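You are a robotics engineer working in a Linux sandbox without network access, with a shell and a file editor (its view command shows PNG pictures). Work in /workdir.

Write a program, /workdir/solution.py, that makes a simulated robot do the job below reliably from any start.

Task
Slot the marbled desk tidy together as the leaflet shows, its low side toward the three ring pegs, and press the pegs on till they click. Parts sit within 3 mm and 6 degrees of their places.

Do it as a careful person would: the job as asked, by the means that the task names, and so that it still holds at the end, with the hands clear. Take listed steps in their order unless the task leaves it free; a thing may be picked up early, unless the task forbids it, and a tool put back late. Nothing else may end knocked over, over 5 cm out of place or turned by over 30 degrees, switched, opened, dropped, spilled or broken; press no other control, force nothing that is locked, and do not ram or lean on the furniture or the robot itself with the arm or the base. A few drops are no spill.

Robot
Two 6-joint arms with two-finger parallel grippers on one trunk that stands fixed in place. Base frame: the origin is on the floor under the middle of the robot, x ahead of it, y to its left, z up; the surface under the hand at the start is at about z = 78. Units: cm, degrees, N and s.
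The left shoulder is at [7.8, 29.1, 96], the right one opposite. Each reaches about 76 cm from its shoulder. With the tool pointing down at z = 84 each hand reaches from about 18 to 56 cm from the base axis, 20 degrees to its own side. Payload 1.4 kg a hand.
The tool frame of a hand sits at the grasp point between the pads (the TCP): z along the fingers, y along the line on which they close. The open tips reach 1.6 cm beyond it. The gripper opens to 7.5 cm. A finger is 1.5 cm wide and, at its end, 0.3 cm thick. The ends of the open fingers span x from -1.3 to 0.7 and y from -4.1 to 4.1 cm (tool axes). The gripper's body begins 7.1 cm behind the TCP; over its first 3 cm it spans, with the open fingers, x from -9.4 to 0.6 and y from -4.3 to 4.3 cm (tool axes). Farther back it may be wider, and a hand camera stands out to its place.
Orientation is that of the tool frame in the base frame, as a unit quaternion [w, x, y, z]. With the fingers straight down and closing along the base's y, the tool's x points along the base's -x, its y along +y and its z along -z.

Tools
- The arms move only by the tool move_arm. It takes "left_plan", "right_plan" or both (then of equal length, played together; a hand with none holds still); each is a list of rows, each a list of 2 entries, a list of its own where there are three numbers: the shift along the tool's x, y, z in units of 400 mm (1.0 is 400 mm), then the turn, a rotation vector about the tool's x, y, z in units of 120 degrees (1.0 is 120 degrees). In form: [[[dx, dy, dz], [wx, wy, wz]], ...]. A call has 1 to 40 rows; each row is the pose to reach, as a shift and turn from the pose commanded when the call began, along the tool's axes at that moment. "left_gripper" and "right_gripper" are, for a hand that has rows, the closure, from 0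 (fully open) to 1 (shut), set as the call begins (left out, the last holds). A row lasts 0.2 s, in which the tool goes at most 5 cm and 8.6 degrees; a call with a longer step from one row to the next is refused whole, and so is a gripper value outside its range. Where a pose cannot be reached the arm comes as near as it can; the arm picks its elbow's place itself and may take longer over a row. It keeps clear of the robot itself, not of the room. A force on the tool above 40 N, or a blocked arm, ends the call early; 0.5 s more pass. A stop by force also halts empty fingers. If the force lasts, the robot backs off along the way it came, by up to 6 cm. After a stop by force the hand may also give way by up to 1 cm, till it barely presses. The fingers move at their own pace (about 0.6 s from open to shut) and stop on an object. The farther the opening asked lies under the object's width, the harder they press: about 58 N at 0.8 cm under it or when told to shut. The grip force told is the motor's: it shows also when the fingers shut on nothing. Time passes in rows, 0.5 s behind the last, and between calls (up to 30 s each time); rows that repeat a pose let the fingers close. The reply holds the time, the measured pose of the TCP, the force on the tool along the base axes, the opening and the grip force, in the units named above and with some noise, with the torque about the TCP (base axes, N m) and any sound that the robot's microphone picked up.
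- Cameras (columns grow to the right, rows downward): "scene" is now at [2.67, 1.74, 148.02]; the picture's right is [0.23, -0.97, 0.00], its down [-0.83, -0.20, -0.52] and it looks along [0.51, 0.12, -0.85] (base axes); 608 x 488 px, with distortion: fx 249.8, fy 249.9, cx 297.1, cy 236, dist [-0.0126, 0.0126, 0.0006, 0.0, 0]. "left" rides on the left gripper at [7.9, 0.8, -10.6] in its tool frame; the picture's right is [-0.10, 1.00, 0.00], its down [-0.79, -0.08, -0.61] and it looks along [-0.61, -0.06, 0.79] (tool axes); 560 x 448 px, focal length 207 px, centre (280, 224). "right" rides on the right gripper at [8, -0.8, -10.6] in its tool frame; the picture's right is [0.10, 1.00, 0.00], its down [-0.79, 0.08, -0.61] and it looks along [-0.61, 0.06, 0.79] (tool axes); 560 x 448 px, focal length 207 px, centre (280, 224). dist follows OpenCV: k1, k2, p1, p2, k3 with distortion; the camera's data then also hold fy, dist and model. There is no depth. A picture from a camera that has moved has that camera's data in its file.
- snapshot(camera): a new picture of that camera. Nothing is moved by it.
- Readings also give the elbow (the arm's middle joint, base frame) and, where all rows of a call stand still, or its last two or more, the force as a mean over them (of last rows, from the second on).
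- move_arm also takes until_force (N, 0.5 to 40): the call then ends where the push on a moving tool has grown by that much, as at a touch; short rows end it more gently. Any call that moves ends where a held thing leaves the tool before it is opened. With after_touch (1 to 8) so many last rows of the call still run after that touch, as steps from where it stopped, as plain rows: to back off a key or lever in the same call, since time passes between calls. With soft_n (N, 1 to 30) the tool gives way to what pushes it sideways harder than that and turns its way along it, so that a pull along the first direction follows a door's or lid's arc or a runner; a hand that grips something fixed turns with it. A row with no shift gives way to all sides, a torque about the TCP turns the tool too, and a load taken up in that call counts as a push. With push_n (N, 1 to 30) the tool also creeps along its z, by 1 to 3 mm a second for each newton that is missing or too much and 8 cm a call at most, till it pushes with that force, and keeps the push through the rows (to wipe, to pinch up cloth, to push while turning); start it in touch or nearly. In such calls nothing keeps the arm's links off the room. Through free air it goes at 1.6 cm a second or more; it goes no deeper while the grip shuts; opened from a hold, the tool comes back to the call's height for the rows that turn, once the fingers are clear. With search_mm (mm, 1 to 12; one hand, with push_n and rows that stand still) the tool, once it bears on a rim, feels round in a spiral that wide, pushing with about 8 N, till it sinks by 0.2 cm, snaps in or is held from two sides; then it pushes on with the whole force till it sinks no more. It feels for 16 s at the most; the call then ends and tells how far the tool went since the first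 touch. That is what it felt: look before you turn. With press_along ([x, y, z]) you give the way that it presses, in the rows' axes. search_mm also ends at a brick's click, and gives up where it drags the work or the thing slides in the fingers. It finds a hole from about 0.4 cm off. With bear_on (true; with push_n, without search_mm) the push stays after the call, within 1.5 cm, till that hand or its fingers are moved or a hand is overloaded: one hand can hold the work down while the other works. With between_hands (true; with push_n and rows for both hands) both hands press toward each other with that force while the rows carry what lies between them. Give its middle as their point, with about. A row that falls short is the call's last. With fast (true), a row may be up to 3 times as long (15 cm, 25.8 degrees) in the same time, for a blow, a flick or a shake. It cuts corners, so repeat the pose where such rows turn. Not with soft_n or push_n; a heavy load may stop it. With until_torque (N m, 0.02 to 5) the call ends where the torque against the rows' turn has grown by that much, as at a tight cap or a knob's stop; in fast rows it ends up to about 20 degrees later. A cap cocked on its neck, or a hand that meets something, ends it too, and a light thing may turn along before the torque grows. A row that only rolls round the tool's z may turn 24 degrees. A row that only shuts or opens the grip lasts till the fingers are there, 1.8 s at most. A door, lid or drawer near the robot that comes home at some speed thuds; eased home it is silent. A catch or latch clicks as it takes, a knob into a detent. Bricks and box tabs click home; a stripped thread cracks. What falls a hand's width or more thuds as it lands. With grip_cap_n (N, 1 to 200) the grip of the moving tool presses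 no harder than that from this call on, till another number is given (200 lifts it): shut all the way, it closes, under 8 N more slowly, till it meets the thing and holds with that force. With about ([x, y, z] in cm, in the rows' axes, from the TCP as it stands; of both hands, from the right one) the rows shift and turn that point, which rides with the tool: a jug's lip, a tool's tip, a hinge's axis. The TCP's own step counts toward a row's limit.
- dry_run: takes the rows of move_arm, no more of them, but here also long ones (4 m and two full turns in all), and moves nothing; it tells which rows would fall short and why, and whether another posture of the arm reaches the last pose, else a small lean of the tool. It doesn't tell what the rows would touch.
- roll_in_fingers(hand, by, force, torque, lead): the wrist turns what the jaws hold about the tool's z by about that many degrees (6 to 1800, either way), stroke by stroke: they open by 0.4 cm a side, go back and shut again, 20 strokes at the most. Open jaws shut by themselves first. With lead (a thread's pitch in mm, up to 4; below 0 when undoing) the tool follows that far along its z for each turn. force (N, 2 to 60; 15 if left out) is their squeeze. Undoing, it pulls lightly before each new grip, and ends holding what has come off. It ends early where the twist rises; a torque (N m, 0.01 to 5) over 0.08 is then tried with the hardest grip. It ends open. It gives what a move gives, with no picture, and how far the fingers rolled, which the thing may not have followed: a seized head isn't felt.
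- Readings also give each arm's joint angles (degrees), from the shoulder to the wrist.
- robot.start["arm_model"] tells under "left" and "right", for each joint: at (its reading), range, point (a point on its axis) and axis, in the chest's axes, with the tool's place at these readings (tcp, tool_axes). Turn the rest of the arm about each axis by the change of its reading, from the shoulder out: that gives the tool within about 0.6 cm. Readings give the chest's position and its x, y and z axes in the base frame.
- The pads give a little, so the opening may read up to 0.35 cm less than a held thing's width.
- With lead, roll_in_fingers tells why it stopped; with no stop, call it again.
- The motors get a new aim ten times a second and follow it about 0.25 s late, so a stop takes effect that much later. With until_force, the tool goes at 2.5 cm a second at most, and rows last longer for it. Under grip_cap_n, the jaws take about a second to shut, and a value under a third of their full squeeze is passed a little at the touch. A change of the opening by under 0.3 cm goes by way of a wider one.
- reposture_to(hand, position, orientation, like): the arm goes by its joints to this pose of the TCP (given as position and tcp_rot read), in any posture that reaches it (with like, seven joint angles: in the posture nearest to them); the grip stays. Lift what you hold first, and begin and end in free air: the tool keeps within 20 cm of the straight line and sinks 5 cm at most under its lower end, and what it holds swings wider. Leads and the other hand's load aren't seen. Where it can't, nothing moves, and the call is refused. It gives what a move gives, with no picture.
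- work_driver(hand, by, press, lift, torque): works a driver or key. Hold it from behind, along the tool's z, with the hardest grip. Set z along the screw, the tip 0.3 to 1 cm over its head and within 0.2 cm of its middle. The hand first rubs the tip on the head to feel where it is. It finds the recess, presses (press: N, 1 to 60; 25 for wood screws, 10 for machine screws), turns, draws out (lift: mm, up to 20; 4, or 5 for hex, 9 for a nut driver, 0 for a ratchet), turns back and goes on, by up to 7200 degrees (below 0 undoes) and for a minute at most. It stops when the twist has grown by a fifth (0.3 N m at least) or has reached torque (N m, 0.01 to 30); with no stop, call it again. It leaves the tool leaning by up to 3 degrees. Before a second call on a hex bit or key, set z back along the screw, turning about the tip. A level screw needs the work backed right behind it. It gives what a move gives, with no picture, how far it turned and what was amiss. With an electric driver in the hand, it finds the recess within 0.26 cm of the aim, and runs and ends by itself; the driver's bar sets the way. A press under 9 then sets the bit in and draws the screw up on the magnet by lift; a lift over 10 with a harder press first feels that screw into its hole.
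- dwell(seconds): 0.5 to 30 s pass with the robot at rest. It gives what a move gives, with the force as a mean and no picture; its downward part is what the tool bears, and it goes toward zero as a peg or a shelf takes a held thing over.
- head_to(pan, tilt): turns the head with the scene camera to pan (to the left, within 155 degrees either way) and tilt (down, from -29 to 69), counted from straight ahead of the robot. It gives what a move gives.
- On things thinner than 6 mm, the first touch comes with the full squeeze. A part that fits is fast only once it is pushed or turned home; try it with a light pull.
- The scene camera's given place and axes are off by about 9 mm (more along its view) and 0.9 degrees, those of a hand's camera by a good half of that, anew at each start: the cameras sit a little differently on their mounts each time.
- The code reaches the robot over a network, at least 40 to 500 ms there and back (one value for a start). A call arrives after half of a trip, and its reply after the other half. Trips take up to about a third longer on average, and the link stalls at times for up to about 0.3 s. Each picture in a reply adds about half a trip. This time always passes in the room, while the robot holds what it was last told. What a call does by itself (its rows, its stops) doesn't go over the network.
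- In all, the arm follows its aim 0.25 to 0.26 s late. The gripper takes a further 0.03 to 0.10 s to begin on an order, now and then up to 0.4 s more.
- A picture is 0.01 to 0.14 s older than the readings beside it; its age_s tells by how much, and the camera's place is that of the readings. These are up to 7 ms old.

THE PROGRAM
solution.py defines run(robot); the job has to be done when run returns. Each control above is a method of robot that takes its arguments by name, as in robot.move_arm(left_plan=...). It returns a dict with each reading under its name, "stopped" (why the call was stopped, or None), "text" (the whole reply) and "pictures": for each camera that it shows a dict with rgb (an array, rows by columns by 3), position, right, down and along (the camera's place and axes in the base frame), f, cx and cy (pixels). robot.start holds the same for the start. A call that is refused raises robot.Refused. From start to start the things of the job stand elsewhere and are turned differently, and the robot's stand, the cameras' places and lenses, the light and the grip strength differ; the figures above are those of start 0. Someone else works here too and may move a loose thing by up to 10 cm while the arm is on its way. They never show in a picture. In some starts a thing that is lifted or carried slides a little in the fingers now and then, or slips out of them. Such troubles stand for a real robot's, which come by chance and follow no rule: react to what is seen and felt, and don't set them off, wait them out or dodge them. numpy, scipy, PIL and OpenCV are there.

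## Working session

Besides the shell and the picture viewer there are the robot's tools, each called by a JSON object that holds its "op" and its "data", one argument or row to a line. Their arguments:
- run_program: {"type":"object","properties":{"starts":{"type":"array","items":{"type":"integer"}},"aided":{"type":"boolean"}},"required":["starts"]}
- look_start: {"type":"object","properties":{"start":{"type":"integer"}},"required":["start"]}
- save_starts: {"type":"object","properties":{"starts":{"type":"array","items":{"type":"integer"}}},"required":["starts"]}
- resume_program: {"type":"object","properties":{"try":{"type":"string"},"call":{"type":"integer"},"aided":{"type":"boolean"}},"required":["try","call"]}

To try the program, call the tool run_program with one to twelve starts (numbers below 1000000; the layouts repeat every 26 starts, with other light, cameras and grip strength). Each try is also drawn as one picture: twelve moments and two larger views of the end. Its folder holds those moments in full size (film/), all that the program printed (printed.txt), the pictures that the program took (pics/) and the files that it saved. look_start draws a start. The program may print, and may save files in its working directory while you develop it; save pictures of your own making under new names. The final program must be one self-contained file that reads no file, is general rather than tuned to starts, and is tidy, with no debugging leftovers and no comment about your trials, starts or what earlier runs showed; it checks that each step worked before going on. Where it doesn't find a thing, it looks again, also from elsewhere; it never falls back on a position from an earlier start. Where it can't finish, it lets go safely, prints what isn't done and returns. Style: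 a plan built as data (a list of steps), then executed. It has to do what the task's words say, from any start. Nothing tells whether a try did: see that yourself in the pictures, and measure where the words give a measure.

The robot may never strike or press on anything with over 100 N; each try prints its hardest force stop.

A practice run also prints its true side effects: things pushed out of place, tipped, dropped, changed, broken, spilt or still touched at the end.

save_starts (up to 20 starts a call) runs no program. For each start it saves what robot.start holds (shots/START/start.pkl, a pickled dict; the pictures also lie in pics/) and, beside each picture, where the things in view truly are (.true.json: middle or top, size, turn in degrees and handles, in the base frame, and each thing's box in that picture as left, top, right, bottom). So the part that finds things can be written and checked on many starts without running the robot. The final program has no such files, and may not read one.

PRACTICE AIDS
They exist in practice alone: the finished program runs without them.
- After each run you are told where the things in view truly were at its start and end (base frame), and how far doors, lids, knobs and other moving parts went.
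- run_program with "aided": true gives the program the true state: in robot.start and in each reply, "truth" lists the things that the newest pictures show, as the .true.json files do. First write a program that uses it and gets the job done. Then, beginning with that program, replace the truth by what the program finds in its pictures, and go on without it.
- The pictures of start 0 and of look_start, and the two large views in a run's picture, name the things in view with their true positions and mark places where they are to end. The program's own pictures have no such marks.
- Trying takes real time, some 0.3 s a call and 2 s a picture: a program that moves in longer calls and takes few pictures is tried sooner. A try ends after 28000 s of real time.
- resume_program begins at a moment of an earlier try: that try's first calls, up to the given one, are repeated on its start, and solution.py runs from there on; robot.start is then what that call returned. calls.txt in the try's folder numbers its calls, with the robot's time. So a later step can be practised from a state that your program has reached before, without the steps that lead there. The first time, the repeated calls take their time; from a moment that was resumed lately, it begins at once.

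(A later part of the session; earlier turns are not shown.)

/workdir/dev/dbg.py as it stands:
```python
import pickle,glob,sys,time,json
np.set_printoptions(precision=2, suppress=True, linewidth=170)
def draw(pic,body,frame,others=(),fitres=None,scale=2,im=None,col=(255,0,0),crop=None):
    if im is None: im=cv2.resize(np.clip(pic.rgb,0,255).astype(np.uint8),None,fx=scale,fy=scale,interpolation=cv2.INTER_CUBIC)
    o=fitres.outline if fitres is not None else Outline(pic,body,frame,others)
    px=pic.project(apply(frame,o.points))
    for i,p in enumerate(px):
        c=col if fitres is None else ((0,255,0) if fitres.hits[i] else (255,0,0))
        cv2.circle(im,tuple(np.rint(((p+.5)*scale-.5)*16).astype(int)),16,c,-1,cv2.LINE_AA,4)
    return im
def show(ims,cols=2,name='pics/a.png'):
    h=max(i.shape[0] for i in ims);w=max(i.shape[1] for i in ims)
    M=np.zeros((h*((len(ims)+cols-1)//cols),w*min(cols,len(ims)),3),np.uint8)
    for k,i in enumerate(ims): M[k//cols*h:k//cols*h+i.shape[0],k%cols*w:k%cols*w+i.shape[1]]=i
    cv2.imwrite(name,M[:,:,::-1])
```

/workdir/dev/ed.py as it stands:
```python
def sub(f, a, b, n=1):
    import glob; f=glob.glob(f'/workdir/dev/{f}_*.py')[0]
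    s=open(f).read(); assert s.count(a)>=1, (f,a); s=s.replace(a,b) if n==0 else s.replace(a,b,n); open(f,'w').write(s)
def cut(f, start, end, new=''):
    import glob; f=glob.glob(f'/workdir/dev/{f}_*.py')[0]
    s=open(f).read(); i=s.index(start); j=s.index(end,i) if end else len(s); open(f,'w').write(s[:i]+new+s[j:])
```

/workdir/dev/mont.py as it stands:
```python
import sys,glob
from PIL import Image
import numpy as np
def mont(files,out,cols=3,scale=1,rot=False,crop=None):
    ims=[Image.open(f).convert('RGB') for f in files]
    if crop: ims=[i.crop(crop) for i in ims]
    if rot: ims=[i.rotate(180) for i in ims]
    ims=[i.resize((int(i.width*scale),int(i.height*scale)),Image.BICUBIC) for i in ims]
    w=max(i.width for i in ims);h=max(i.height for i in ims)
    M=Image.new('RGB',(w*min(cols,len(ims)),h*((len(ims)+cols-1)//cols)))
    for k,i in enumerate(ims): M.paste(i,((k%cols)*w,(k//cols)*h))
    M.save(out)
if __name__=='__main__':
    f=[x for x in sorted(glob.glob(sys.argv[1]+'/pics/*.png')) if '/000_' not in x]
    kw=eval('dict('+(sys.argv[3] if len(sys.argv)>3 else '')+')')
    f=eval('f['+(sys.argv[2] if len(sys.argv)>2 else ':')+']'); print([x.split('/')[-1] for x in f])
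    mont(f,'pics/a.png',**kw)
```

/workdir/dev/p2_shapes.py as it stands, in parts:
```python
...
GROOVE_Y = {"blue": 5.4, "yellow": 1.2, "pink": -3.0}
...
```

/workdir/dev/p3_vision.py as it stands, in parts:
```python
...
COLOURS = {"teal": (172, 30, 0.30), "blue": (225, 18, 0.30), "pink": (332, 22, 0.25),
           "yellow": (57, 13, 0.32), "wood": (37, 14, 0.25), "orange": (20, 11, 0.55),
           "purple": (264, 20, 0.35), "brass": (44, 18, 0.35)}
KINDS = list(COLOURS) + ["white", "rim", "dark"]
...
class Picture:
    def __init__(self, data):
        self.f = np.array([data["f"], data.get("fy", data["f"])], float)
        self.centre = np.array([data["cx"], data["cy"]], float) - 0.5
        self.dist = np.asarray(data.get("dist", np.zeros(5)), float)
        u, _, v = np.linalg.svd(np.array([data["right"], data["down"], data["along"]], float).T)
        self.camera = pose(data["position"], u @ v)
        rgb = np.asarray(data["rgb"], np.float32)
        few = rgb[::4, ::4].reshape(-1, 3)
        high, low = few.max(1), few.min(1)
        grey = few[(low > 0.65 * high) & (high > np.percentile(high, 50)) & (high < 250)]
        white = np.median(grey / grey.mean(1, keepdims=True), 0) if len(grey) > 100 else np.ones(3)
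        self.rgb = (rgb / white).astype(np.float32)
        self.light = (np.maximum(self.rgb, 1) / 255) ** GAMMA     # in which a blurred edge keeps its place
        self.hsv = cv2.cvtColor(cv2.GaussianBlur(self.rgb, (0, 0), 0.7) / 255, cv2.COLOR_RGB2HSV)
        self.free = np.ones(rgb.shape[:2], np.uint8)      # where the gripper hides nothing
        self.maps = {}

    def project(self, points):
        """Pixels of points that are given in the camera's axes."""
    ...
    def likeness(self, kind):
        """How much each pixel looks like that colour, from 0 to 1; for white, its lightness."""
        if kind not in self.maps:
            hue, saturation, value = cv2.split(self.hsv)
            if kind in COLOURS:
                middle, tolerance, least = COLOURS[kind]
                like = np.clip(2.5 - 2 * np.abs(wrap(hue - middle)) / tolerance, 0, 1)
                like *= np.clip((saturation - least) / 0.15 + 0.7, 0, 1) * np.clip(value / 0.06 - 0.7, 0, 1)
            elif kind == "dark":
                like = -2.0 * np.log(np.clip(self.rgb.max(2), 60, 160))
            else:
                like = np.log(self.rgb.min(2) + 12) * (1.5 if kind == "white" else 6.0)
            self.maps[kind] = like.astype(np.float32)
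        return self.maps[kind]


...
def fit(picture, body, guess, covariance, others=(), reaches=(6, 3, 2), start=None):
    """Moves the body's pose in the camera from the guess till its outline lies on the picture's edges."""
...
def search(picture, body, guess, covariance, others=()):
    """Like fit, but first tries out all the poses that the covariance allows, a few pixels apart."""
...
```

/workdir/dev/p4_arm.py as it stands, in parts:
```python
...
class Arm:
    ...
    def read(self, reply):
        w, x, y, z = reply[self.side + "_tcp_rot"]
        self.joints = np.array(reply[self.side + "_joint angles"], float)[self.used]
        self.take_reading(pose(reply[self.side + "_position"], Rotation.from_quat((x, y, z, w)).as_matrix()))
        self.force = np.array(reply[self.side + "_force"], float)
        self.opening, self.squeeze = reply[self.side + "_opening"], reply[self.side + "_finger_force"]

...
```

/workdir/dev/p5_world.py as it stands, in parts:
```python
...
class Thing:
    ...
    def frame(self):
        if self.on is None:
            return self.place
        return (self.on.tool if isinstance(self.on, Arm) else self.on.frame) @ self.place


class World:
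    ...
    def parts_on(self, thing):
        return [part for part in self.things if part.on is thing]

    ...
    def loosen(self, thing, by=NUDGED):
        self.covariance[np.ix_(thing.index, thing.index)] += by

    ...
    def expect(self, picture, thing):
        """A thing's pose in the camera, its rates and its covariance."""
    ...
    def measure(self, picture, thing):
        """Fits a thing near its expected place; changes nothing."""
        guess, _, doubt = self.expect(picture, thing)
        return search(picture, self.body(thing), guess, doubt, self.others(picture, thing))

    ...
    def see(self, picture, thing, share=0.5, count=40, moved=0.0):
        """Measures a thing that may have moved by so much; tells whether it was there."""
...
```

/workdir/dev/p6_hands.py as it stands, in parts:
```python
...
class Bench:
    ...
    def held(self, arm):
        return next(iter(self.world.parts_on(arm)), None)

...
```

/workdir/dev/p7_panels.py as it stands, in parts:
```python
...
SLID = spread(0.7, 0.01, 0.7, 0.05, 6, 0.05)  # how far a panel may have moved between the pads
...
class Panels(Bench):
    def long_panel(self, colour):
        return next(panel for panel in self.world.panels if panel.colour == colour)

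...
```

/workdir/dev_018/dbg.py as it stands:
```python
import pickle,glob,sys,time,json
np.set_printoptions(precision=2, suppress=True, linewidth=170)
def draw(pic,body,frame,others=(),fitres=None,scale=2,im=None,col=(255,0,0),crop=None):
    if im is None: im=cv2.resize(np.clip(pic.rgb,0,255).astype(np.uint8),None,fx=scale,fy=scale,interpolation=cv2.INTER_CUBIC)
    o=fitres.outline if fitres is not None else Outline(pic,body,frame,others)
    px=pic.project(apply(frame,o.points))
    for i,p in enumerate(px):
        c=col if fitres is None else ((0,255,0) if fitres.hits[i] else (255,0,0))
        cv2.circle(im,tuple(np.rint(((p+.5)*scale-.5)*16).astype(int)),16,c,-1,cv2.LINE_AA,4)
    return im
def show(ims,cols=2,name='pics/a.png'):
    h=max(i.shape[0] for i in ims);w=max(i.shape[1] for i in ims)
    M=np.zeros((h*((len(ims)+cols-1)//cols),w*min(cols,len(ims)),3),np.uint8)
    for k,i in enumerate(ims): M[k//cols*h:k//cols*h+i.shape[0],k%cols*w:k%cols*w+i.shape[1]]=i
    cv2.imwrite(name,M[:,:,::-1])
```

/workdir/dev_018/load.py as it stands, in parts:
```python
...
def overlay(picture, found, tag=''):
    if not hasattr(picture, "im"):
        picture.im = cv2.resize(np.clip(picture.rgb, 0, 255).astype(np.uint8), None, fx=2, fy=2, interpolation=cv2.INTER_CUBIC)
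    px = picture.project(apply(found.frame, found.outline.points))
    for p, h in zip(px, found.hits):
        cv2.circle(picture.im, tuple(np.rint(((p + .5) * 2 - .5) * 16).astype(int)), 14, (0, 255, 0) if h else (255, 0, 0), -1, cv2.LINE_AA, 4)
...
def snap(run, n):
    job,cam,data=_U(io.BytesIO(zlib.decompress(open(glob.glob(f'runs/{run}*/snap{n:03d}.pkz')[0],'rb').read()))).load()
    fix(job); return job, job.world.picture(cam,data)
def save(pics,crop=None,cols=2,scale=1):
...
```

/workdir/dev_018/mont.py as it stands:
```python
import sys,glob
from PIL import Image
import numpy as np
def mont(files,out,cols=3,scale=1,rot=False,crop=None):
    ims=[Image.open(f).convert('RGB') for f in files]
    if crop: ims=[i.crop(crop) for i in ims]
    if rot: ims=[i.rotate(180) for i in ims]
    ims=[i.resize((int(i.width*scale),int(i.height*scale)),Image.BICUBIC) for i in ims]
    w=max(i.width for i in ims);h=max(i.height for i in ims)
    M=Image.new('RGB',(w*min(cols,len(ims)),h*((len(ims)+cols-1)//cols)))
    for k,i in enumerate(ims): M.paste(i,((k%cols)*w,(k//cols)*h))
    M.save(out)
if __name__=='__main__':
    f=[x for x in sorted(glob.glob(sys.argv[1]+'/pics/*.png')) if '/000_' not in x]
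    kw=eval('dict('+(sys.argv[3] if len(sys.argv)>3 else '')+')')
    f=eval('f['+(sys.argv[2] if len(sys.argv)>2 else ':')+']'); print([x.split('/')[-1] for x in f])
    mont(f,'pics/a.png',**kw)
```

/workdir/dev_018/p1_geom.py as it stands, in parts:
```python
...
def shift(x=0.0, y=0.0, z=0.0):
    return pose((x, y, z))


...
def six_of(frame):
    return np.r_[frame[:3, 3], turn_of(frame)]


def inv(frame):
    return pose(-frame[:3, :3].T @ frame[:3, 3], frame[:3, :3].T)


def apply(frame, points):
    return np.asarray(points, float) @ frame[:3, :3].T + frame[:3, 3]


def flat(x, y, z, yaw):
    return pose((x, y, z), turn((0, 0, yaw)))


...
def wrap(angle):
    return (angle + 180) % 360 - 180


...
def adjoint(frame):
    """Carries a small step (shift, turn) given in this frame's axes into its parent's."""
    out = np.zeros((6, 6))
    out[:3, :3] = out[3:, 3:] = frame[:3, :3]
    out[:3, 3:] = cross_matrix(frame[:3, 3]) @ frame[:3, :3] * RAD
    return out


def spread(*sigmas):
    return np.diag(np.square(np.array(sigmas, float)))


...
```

View /workdir/pics/a.png

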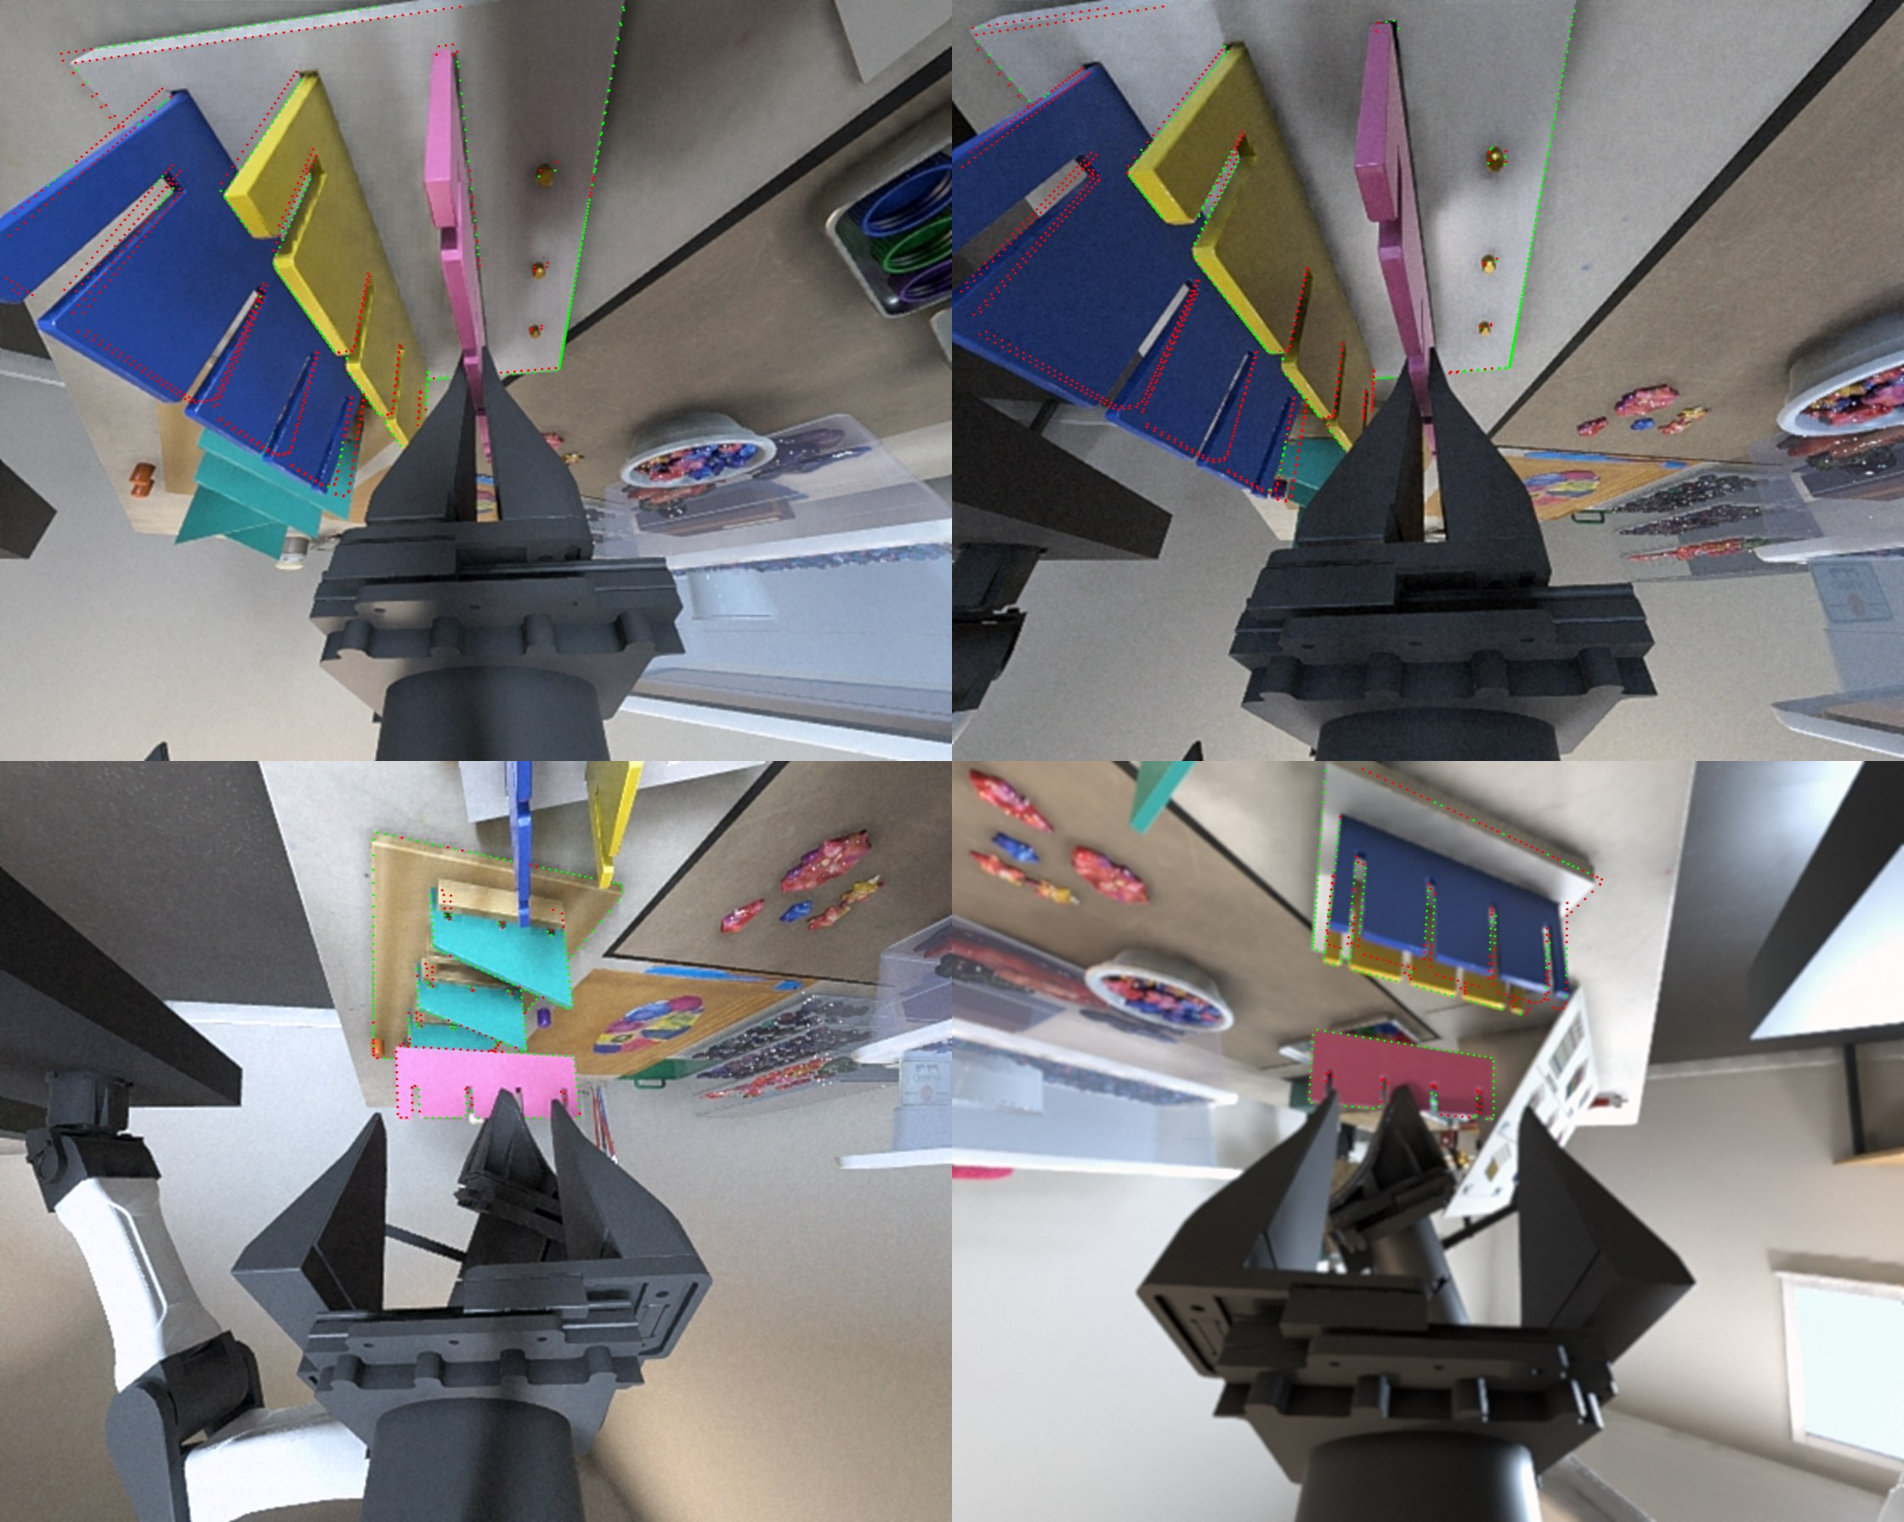

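```bash
cd /workdir; cat > dev/t21.py <<'E'
exec(open('dev/load.py').read())
def note(*a): pass
pics=[]
for run,n in (('024_start29',97),('024_start34',165)):
    job,pic=snap(run,n); w=job.world
    print(run,pic.f,pic.centre,pic.dist, six_of(inv(job.left.told_mount)@job.left.mount))
    for p in w.parts_on(job.base): print(p.name,six_of(inv(flat(0,GROOVE_Y[p.colour],-.6,180))@p.place))
    guess,_,doubt=w.expect(pic,job.base); print('sd',np.sqrt(np.diag(doubt)))
    others=w.others(pic,job.base)
    nominal=[(job.base.shape,np.eye(4))]+[(p.shape,flat(0,GROOVE_Y[p.colour],-.6,180)) for p in w.parts_on(job.base)]
    for name,body in (('kept',w.body(job.base)),('nominal',nominal),('base',nominal[:1])):
        f=fit(pic,body,guess,spread(.5,.5,.5,2,2,2),others,(12,8,5,3,2))
        print(name,'%.2f'%f.share,f.count,six_of(inv(guess)@f.frame),[(int(f.hits[f.outline.part==k].sum()),int((f.outline.part==k).sum())) for k in range(len(body))])
        if name=='nominal': overlay(pic,f); pics.append(pic)
save(pics,scale=.85)
E
python3 dev/t21.py; grep INSPECT runs/024_start*/log.txt | grep -v teal | cut -c10-150
```

```text
024_start29 [206.9 206.9] [279.5 223.5] [0. 0. 0. 0. 0.] [ 0.07 -0.21 -0.55 -0.11 -0.2  -0.22]
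blue panel [ 0.   -0.02 -0.   -0.17 -0.06  0.08]
yellow panel [ 0.03 -0.01 -0.02 -0.11  0.04  0.06]
sd [0.13 0.13 0.12 0.28 0.27 0.26]
kept 0.40 189 [ 0.31 -0.02  0.49  3.42 -0.18 -0.13] [(93, 134), (43, 218), (53, 123)]
nominal 0.39 187 [ 0.31 -0.02  0.48  3.45 -0.25 -0.12] [(92, 136), (44, 218), (51, 123)]
base 0.54 107 [ 0.21  0.03  0.1  -0.09  0.36 -0.18] [(107, 200)]
024_start34 [206.9 206.9] [279.5 223.5] [0. 0. 0. 0. 0.] [ 0.33 -0.2   0.37  0.15 -0.15  0.01]
blue panel [ 0.04 -0.03 -0.03 -0.2  -0.17 -0.03]
yellow panel [-0.02  0.01 -0.04 -0.02 -0.08  0.06]
sd [0.13 0.13 0.12 0.27 0.26 0.25]
kept 0.37 180 [ 0.29  0.08  0.37  3.24 -0.25 -0.07] [(73, 112), (49, 231), (58, 138)]
nominal 0.37 177 [ 0.29  0.07  0.35  3.24 -0.1  -0.03] [(72, 112), (51, 230), (54, 138)]
base 0.54 103 [ 0.21  0.22  0.05 -2.19 -0.75  0.05] [(103, 190)]
start29/log.txt: 49   75 INSPECT blue panel [ 0.   -0.02 -0.01 -0.15 -0.06  0.08]
start29/log.txt: 79  125 INSPECT yellow panel [ 0.03 -0.01 -0.02 -0.1   0.01  0.06]
start31/log.txt: 48   67 INSPECT blue panel [ 0.03 -0.01 -0.08 -0.07 -0.2   0.01]
start31/log.txt: 79  115 INSPECT yellow panel [ 0.    0.01  0.03  0.11 -0.29 -0.02]
start31/log.txt:112  166 INSPECT yellow panel [ 0.    0.   -0.04  0.04 -0.03  0.04]
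start32/log.txt: 64   99 INSPECT blue panel [-0.   -0.01 -0.02 -0.09  0.07  0.02]
start32/log.txt: 91  144 INSPECT yellow panel [-0.   -0.    0.06 -0.64 -0.18 -0.03]
start32/log.txt:122  192 INSPECT yellow panel [-0.02 -0.01 -0.03 -0.08  0.14  0.15]
start33/log.txt: 47   76 INSPECT blue panel [ 0.05 -0.03 -0.17 -0.12 -0.28  0.15]
start33/log.txt: 77  131 INSPECT yellow panel [ 0.01  0.    0.03  0.02 -0.13  0.04]
start33/log.txt:109  190 INSPECT yellow panel [-0.    0.   -0.06 -0.07 -0.    0.04]
start33/log.txt:140  250 INSPECT pink panel [-0.03  0.02  0.01  0.24  0.09  0.01]
start34/log.txt: 59   78 INSPECT blue panel [ 0.03 -0.03 -0.03 -0.2  -0.18 -0.03]
start34/log.txt: 87  122 INSPECT yellow panel [ 0.05  0.02  0.03  0.19 -0.27 -0.01]
start34/log.txt:119  171 INSPECT yellow panel [-0.02  0.01 -0.04 -0.02 -0.06  0.06]
start34/log.txt:147  215 INSPECT pink panel [-0.01  0.02  0.03  0.23 -0.19 -0.06]
start36/log.txt: 81  104 INSPECT blue panel [ 0.01  0.   -0.03 -0.01 -0.28  0.07]
start36/log.txt:110  153 INSPECT yellow panel [-0.02  0.   -0.04  0.01 -0.28  0.01]
start36/log.txt:140  202 INSPECT pink panel [ 0.02 -0.03 -0.07 -0.9  -0.39 -0.02]
start37/log.txt: 47   82 INSPECT blue panel [ 0.02 -0.   -0.04 -0.02 -0.17  0.09]
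start37/log.txt: 75  142 INSPECT yellow panel [ 0.03 -0.   -0.05 -0.06 -0.23  0.08]
start37/log.txt:106  204 INSPECT pink panel [-0.    0.    0.01 -0.11  0.05  0.08]
start40/log.txt: 47   63 INSPECT blue panel [-0.01 -0.01 -0.05 -0.06  0.09 -0.02]
start40/log.txt: 76  108 INSPECT yellow panel [-0.05  0.01  0.05  0.1  -0.27 -0.01]
start40/log.txt:109  159 INSPECT yellow panel [-0.03 -0.02 -0.09 -0.17 -0.1   0.05]
start40/log.txt:140  208 INSPECT pink panel [-0.03 -0.   -0.12 -0.33 -0.09  0.08]
start45/log.txt: 65  103 INSPECT blue panel [ 0.03  0.02 -0.07  0.13 -0.24  0.09]
start45/log.txt:100  164 INSPECT yellow panel [ 0.03  0.02 -0.04  0.12 -0.15 -0.01]
start45/log.txt:130  219 INSPECT pink panel [-0.01  0.01 -0.    0.18  0.02  0.03]
start50/log.txt: 49   66 INSPECT blue panel [ 0.05  0.02 -0.16  0.19 -0.41  0.11]
start50/log.txt: 81  121 INSPECT yellow panel [ 0.03  0.02 -0.03  0.15  0.01  0.08]
start50/log.txt:113  173 INSPECT pink panel [ 0.03  0.01  0.04  0.27 -0.22 -0.04]
```

```bash
cd /workdir; cat > dev/t21.py <<'E'
exec(open('dev/load.py').read())
def note(*a): pass
import os
pics=[]
for run,ns in (('024_start29',range(48,98)),('024_start34',range(58,166))):
  for n in ns:
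    if not os.path.exists(f'runs/{run}/snap{n:03d}.pkz'): continue
    job,pic=snap(run,n); w=job.world
    blue=job.long_panel('blue')
    if blue.on is not job.base: continue
    guess,_,doubt=w.expect(pic,job.base)
    others=w.others(pic,job.base)
    body=[b for b in w.body(job.base) if b[0] is not blue.shape]
    f=fit(pic,body,guess,doubt+spread(.2,.2,.1,.3,.3,.5),others+[(blue.shape,guess@blue.place)],(8,5,3,2))
    if f.count<40: continue
    g=search(pic,[(blue.shape,np.eye(4))],f.frame@blue.place,spread(.1,.05,.1,4,.3,.3),[(s,f.frame@p) for s,p in body[1:]]+others)
    print(run,n,pic.name,'%.2f'%f.share,f.count,'blue %.2f'%g.share,g.count,six_of(inv(f.frame@blue.place)@g.frame))
E
python3 dev/t21.py
```

```text
024_start29 48 left 0.99 317 blue 0.85 135 [-0.01 -0.04 -0.03 -0.08 -0.    0.15]
024_start29 49 right 0.94 67 blue 0.74 109 [-0.    0.01 -0.07 -0.52 -0.12 -0.07]
024_start29 63 left 0.99 150 blue 0.73 104 [-0.08 -0.05  0.01 -0.27 -0.06  0.1 ]
024_start29 64 right 0.95 75 blue 0.78 132 [ 0.04  0.   -0.06  0.21  0.04 -0.08]
024_start29 66 left 0.93 243 blue 0.74 167 [ 0.03 -0.12 -0.05 -0.38 -0.45  0.32]
024_start29 67 right 0.95 69 blue 0.70 117 [ 0.04  0.   -0.02  0.3  -0.1  -0.05]
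024_start29 72 left 0.89 197 blue 0.75 192 [ 0.22 -0.12 -0.06  7.8  -0.29  0.34]
024_start29 74 left 0.88 199 blue 0.65 186 [ 0.24 -0.1  -0.08  8.24 -0.11  0.34]
024_start29 78 left 0.91 244 blue 0.75 135 [ 0.05 -0.07 -0.04  7.93 -0.32  0.01]
024_start29 79 right 0.83 95 blue 0.70 111 [ 0.04  0.   -0.05  8.   -0.03 -0.06]
024_start29 82 left 0.95 70 blue 0.60 52 [ 0.04  0.   -0.08  7.21  0.12 -0.03]
024_start29 84 left 0.93 57 blue 0.63 33 [ 0.04 -0.   -0.    3.94 -0.05 -0.02]
024_start29 94 left 0.84 179 blue 0.85 166 [ 0.07 -0.13  0.03  7.1  -0.19  0.06]
024_start29 95 right 0.90 112 blue 0.74 135 [ 0.05  0.01 -0.07  8.18 -0.01  0.02]
024_start29 97 left 0.62 162 blue 0.79 190 [ 0.05  0.01 -0.01  8.51  0.08 -0.01]
024_start34 58 left 0.99 332 blue 0.72 116 [-0.01 -0.04 -0.02 -0.08 -0.01 -0.09]
024_start34 59 right 0.90 69 blue 0.72 101 [ 0.05  0.01 -0.13 -0.1  -0.06 -0.08]
024_start34 63 right 0.91 52 blue 0.00 0 [ 0.  0.  0. -0.  0. -0.]
024_start34 75 right 0.98 228 blue 0.69 82 [0.14 0.15 0.17 2.4  0.23 0.22]
024_start34 76 left 0.99 71 blue 0.72 48 [-0.01  0.02 -0.    0.27  0.    0.15]
024_start34 78 right 0.94 161 blue 0.81 90 [-0.07  0.11  0.32 -0.48 -0.3   0.31]
024_start34 81 right 0.97 139 blue 0.77 89 [-0.06  0.1   0.36 -0.76 -0.4   0.35]
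024_start34 86 left 0.99 71 blue 0.67 46 [-0.03  0.02 -0.02  0.21  0.02  0.11]
024_start34 87 right 0.99 158 blue 0.73 104 [-0.04  0.12  0.34 -0.55 -0.18  0.18]
024_start34 91 left 0.99 152 blue 0.80 114 [-0.03  0.11  0.35 -0.54 -0.23  0.27]
024_start34 93 left 0.99 140 blue 0.80 90 [-0.04  0.1   0.35 -0.82 -0.36  0.38]
024_start34 95 left 0.97 157 blue 0.87 59 [-0.04  0.1   0.36 -0.64 -0.43  0.35]
024_start34 97 left 0.96 156 blue 0.88 56 [-0.03  0.09  0.36 -0.61 -0.43  0.34]
024_start34 102 left 0.91 183 blue 0.77 96 [-0.04 -0.02 -0.01 -0.08 -0.06  0.12]
024_start34 103 right 0.80 83 blue 0.67 107 [ 0.04 -0.   -0.07 -0.23  0.05  0.03]
024_start34 105 left 0.97 219 blue 0.60 133 [ 0.01 -0.08 -0.02 -0.41 -0.31  0.31]
024_start34 106 right 0.97 76 blue 0.55 87 [ 0.03  0.   -0.02 -0.15  0.15 -0.05]
024_start34 112 left 0.96 213 blue 0.85 224 [-0.01 -0.13 -0.04  7.83 -0.34  0.51]
024_start34 114 left 0.95 217 blue 0.73 216 [ 0.01 -0.16 -0.03  7.88 -0.41  0.5 ]
024_start34 118 left 0.92 253 blue 0.77 147 [ 0.02 -0.06 -0.01  8.26 -0.19  0.21]
024_start34 119 right 0.94 116 blue 0.55 80 [ 0.04  0.01 -0.05  8.21  0.03 -0.09]
024_start34 123 right 0.83 109 blue 0.41 26 [-0.04 -0.01  0.03  8.6  -0.12 -0.02]
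024_start34 125 right 0.87 98 blue 0.47 9 [-0.07 -0.02 -0.    7.78 -0.04 -0.1 ]
024_start34 135 right 0.86 171 blue 0.36 36 [-0.04 -0.01  0.01  8.53 -0.09 -0.04]
024_start34 136 left 0.79 70 blue 0.76 50 [-0.01  0.01 -0.02  8.4   0.01  0.1 ]
024_start34 138 right 0.85 135 blue 0.38 34 [-0.06 -0.01  0.06  8.62 -0.17 -0.02]
024_start34 141 right 0.80 114 blue 0.68 69 [-0.16  0.02  0.3   8.77 -0.34  0.19]
024_start34 146 left 0.82 73 blue 0.70 48 [-0.01  0.03 -0.    8.73  0.01  0.21]
024_start34 147 right 0.93 151 blue 0.49 59 [-0.03 -0.    0.    8.41 -0.1   0.02]
024_start34 151 left 0.91 144 blue 0.63 90 [-0.15  0.1   0.36  8.22 -0.46  0.21]
024_start34 153 left 0.85 129 blue 0.65 68 [-0.07 -0.    0.01  8.26 -0.15 -0.04]
024_start34 155 left 0.88 136 blue 0.67 29 [-0.14  0.    0.25  8.78 -0.36  0.2 ]
024_start34 157 left 0.87 137 blue 0.69 29 [-0.06 -0.01  0.01  9.15 -0.06 -0.02]
024_start34 162 left 0.82 173 blue 0.77 168 [-0.03 -0.13  0.1   6.93 -0.18  0.26]
024_start34 163 right 0.91 129 blue 0.60 93 [ 0.03  0.02 -0.06  8.26 -0.02 -0.  ]
024_start34 165 left 0.68 170 blue 0.79 187 [-0.05  0.02 -0.    8.54  0.07  0.07]
```

```bash
cd /workdir; cat > dev/t22.py <<'E'
exec(open('dev/load.py').read())
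def note(*a): pass
ims=[]
for n in (138,145):
    job,pic=snap('024_start32',n); w=job.world; w.see(pic,job.rack,0.45,25); p=job.held(job.right)
    about = adjoint(shift(*inv(p.place)[:3, 3])); w.loosen(p,about@SLID@about.T)
    f=w.measure(pic,p); c=pic.project(apply(f.frame,(0,0,3))).astype(int); print(f.share,f.count,pic.rgb[c[1],c[0]-8],pic.hsv[c[1],c[0]-8],f.frame[:3,3])
    cr=lambda a: cv2.resize(a[c[1]-35:c[1]+35,c[0]-70:c[0]+70],None,fx=6,fy=6,interpolation=cv2.INTER_NEAREST)
    im=cr(np.clip(pic.rgb,0,255).astype(np.uint8))
    for q,h in zip(pic.project(apply(f.frame,f.outline.points))-(c-(70,35)),f.hits): cv2.circle(im,tuple(np.rint((q+.5)*6).astype(int)),2,(0,255,0) if h else (255,0,0),-1)
    ims+=[im,cr(np.dstack([(pic.likeness('pink')*255).astype(np.uint8)]*3))]
show(ims,cols=2)
E
python3 dev/t22.py; for s in 40 50 45 33; do echo == $s; grep -B9 -m2 TROUBLE runs/024_start$s/log.txt | tail -11 | cut -c1-330; done
```

```text
0.4875 39 [248.8  158.91 237.07] [307.81   0.36   0.98] [ 1.3  -7.68 30.35]
0.2289156626506024 19 [249.47 176.62 257.79] [293.7    0.32   1.01] [ 1.25 -8.11 30.42]
== 40
--
411  594 relay right False [ 55.97 -13.6   79.94  -4.11 159.95   0.72] [ 37.19  -6.7   79.74 -46.72  80.93  46.72]
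414  598 see right rack 0.91 104 [-0.04  0.01  0.03  0.04  0.03 -0.04]
414  598 see right purple peg 0.93 13 [-0.    0.02 -0.01  0.29  0.   -0.  ]
416  600 see right rack 1.00 85 [-0.01 -0.01 -0.04  0.01  0.   -0.09]
416  600 see right purple peg 0.85 22 [ 0.   -0.02  0.01  0.1   0.01  0.03]
418  602 see right rack 0.99 70 [ 0.    0.   -0.02 -0.03  0.    0.07]
418  602 see right purple peg 0.65 17 [ 0.    0.1  -0.01 -0.15  0.04 -0.02]
420  603 see right rack 1.00 63 [ 0.02  0.    0.03  0.01  0.   -0.01]
420  603 see right purple peg 0.32 7 [ 0.04 -0.08  0.04 -0.14  0.02  0.01]
420  603 TROUBLE the purple peg is not where it was
== 50
--
412  604 relay right True [ 57.88  -5.43  79.98 -31.93 141.98  10.07] [39.93  3.1  78.86  0.    0.   44.3 ]
416  616 see right rack 0.81 70 [-0.08 -0.01 -0.04 -0.04  0.08  0.05]
416  616 see right purple peg 0.91 21 [ 0.16 -0.02 -0.04 -0.   -0.01  1.35]
418  618 see right rack 0.93 62 [-0.09  0.01 -0.07  0.01  0.04 -0.  ]
418  618 see right purple peg 0.92 33 [ 0.06  0.01 -0.01 -0.03 -0.04  2.7 ]
420  619 see right rack 0.93 65 [ 0.08 -0.02  0.01 -0.06 -0.02 -0.06]
420  619 see right purple peg 0.68 23 [ 0.03 -0.16 -0.02  0.05 -0.01 -3.92]
422  621 see right rack 0.93 57 [-0.03  0.    0.02 -0.04  0.01  0.06]
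422  621 see right purple peg 0.21 5 [-0.03  0.08  0.01 -0.02  0.01  0.88]
422  621 TROUBLE the purple peg is not where it was
== 45
420  679 see left rack 0.89 123 [ 0.16  0.03 -0.01 -0.02  0.03  0.13]
420  679 see left orange peg 1.00 32 [ 0.02 -0.02 -0.01 -0.26 -0.01  0.01]
421  681    REPLY None ["left hand out of reach, approached as far as the arm can: row 1 (row 1: the arm would meet the robot's body; short by 0.6 cm and 0.0 degrees)"]
421  681 TROUBLE the left arm fell short
423  684 relay left False [ 29.     2.45  79.68   1.91 136.99  -0.75] [ 34.68  13.92  79.08  -9.68 -11.69 -78.85]
425  686 see left rack 0.88 126 [ 0.13 -0.04 -0.01 -0.18  0.01  0.05]
425  686 see left orange peg 0.97 29 [ 0.02  0.   -0.02  0.06 -0.02  0.  ]
427  688 see left rack 0.91 124 [ 0.13  0.07  0.   -0.02  0.01  0.16]
427  688 see left orange peg 1.00 32 [ 0.02 -0.02 -0.02 -0.04 -0.02  0.02]
428  690    REPLY None ["left hand out of reach, approached as far as the arm can: row 1 (row 1: the arm would meet the robot's body; short by 0.5 cm and 0.0 degrees)"]
428  690 TROUBLE the left arm fell short
== 33
441  773 examine [0.43 0.34 0.25 0.21 0.17 0.19 0.37 0.4  0.23 0.23 0.19 0.16 0.34]
445  782 see right rack 0.82 93 [ 0.11 -0.15 -0.   -0.13  0.05 -0.02]
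445  782 patches purple [(np.float64(-0.94), array([ 37.45, -20.67]))]
445  782 examine [0.88 0.52 0.55 0.55 0.37 0.38 0.56 0.61 0.53 0.58 0.41 0.33 0.55]
445  782 choose right purple peg [('0.90', 27)] [ 37.45 -20.67  78.  ] 0.0
449  793 see left rack 0.71 104 [ 0.15 -0.22  0.13 -0.17 -0.18 -0.15]
449  793 see left purple peg 0.94 17 [-0.05 -0.11  0.03  0.01  0.02  1.31]
449  793 TROUBLE the left arm cannot reach far enough
451  796 see left rack 0.71 104 [ 0.2   0.04 -0.06  0.05 -0.06  0.04]
451  796 see left purple peg 0.94 17 [ 0.05  0.04 -0.01 -0.01 -0.    0.67]
451  796 TROUBLE the left arm cannot reach far enough
```

View /workdir/pics/a.png

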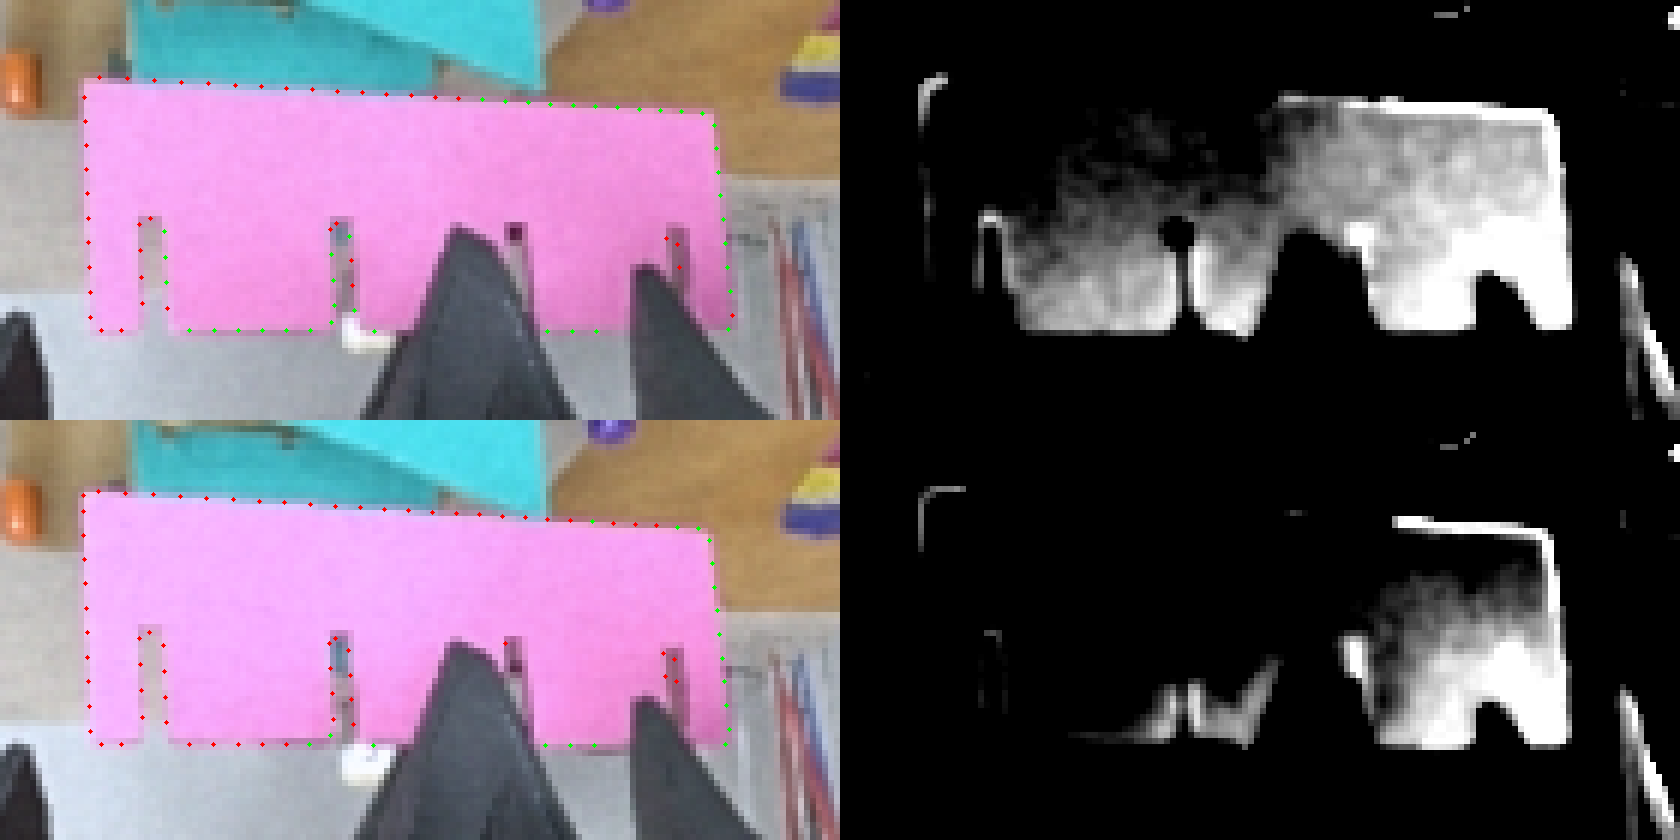

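```bash
cd /workdir; python3 - <<'E'
import sys; sys.path.insert(0,'dev')
from mont import mont
mont(['runs/024_start40/ov418.jpg','runs/024_start40/ov420.jpg','runs/024_start50/ov420.jpg','runs/024_start50/ov422.jpg'],'pics/a.png',cols=4,scale=1.5,crop=(400,280,720,600))
E
```

```text
(no output)
```

View /workdir/pics/a.png

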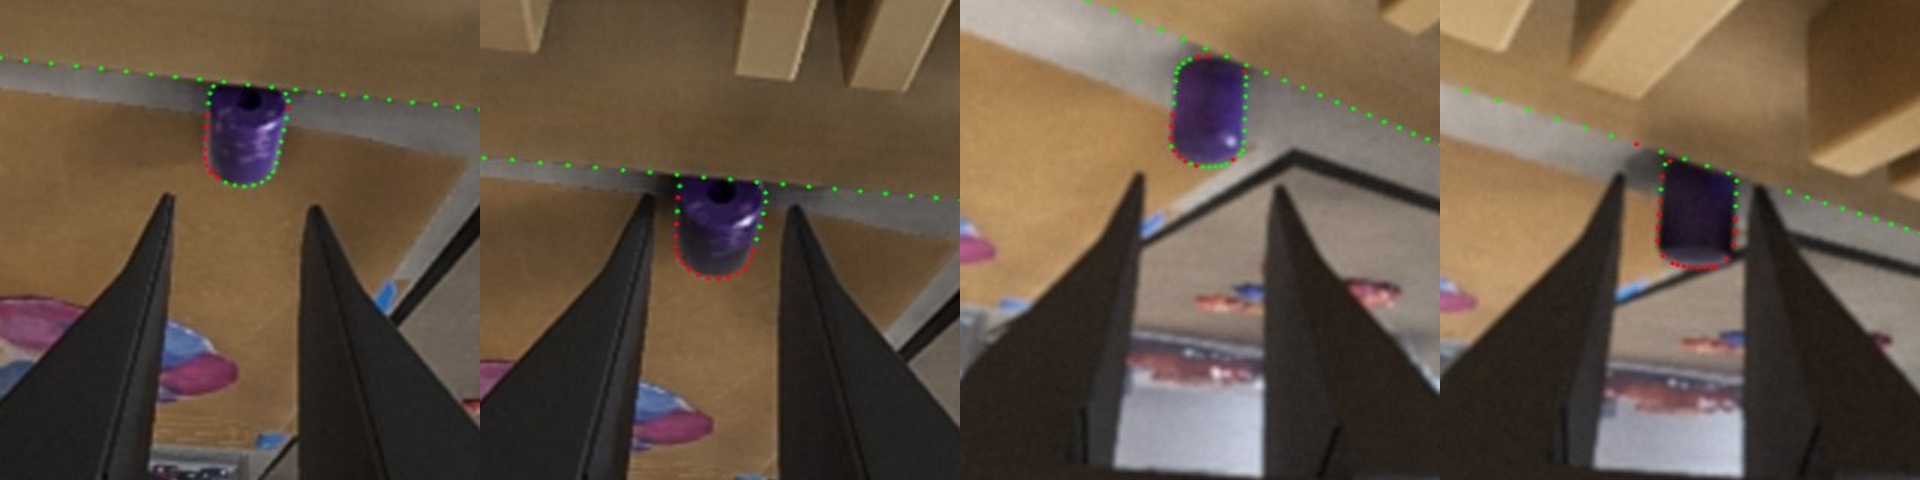

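```bash
cd /workdir; cat > /tmp/e.py <<'E'
exec(open('dev/ed.py').read())
sub('p3','''                like = np.clip(2.5 - 2 * np.abs(wrap(hue - middle)) / tolerance, 0, 1)
                like *= np.clip((saturation - least) / 0.15 + 0.7, 0, 1) * np.clip(value / 0.06 - 0.7, 0, 1)''',
'''                drift = self.clipped * (60 + 120 * (middle // 120) - middle) * 0.6      # toward yellow, cyan or magenta
                like = np.clip(2.5 - 2 * np.abs(wrap(hue - middle - drift)) / (tolerance + np.abs(drift)), 0, 1)
                like *= np.clip((saturation - least * (1 - 0.4 * self.clipped)) / 0.15 + 0.7, 0, 1) * np.clip(value / 0.04 - 0.5, 0, 1)''')
sub('p3','''        self.free = np.ones(''','''        self.clipped = np.clip((cv2.GaussianBlur(rgb.max(2), (0, 0), 0.7) - 225) / 20, 0, 1)
        self.free = np.ones(''')
E
python3 /tmp/e.py; cat > dev/t23.py <<'E'
exec(open('dev/load.py').read())
def note(*a): pass
import os
S=[]
for f in sorted(glob.glob('runs/024*/snap*.pkz')):
    run,n=f.split('/')[1],int(f[-7:-4])
    if n<270: continue
    log=[l for l in open(f'runs/{run}/log.txt') if l.startswith('%3d'%n) and ' see ' in l and ' peg ' in l]
    if not log: continue
    job,pic=snap(run,n); w=job.world
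    col=log[0].split()[4]
    pegs=[p for p in w.pegs if p.known and p.colour==col and p.on is not job.base]
    if not pegs: continue
    w.see(pic,job.base,.45,25) or w.see(pic,job.rack,.45,25)
    S.append((run,n,job,pic,pegs[0]))
print(len(S))
for pu,orr in (((264,20,.35),(20,11,.55)),((272,28,.25),(20,13,.45)),((274,32,.2),(18,15,.4)),((274,32,.12),(18,15,.3))):
    COLOURS['purple']=pu; COLOURS['orange']=orr; R={'purple':[],'orange':[]}
    for run,n,job,pic,peg in S:
        pic.maps={}; R[peg.colour].append(job.world.measure(pic,peg).share)
    print(pu,orr,{k:np.percentile(v,[0,5,10,25,50]) for k,v in R.items()})
E
python3 dev/t23.py; python3 dev/t22.py
```

```text
195
(264, 20, 0.35) (20, 11, 0.55) {'purple': array([0.  , 0.11, 0.27, 0.45, 0.81]), 'orange': array([0.  , 0.  , 0.35, 0.62, 0.84])}
(272, 28, 0.25) (20, 13, 0.45) {'purple': array([0.05, 0.28, 0.37, 0.68, 0.92]), 'orange': array([0.  , 0.06, 0.38, 0.61, 0.8 ])}
(274, 32, 0.2) (18, 15, 0.4) {'purple': array([0.  , 0.22, 0.4 , 0.72, 0.92]), 'orange': array([0.  , 0.05, 0.36, 0.64, 0.81])}
(274, 32, 0.12) (18, 15, 0.3) {'purple': array([0.  , 0.31, 0.42, 0.75, 0.92]), 'orange': array([0.  , 0.16, 0.36, 0.62, 0.81])}
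0.9125 73 [249.79 160.88 235.01] [309.02   0.36   0.98] [ 1.29 -7.66 30.36]
0.8395061728395061 68 [249.47 176.62 257.79] [293.7    0.32   1.01] [ 1.26 -8.07 30.42]
```

```bash
cd /workdir; cat > /tmp/e.py <<'E'
exec(open('dev/ed.py').read())
sub('p3','"purple": (264, 20, 0.35)','"purple": (273, 30, 0.2)')
sub('p3','"orange": (20, 11, 0.55)','"orange": (19, 12, 0.5)')
s=open('dev/t23.py').read(); s=s[:s.index('for pu,orr')]+'''
ims=[]
R=sorted([(job.world.measure(pic,peg).share,i) for i,(run,n,job,pic,peg) in enumerate(S)])
for sh,i in R[:24]:
    run,n,job,pic,peg=S[i]; f=job.world.measure(pic,peg); c=np.clip(pic.project(apply(f.frame,(0,0,1))).astype(int),40,400)
    im=cv2.resize(np.clip(pic.rgb,0,255).astype(np.uint8)[c[1]-40:c[1]+40,c[0]-40:c[0]+40],None,fx=3,fy=3,interpolation=cv2.INTER_CUBIC)
    for q,h in zip(pic.project(apply(f.frame,f.outline.points))-(c-40),f.hits): cv2.circle(im,tuple(np.rint((q+.5)*3).astype(int)),2,(0,255,0) if h else (255,0,0),-1)
    cv2.putText(im,'%s %d %.2f'%(run[-2:],n,sh),(2,14),0,.5,(255,255,255)); ims.append(im)
show(ims,cols=8)
'''
open('dev/t23.py','w').write(s)
E
python3 /tmp/e.py; python3 dev/t23.py
```

```text
195
```

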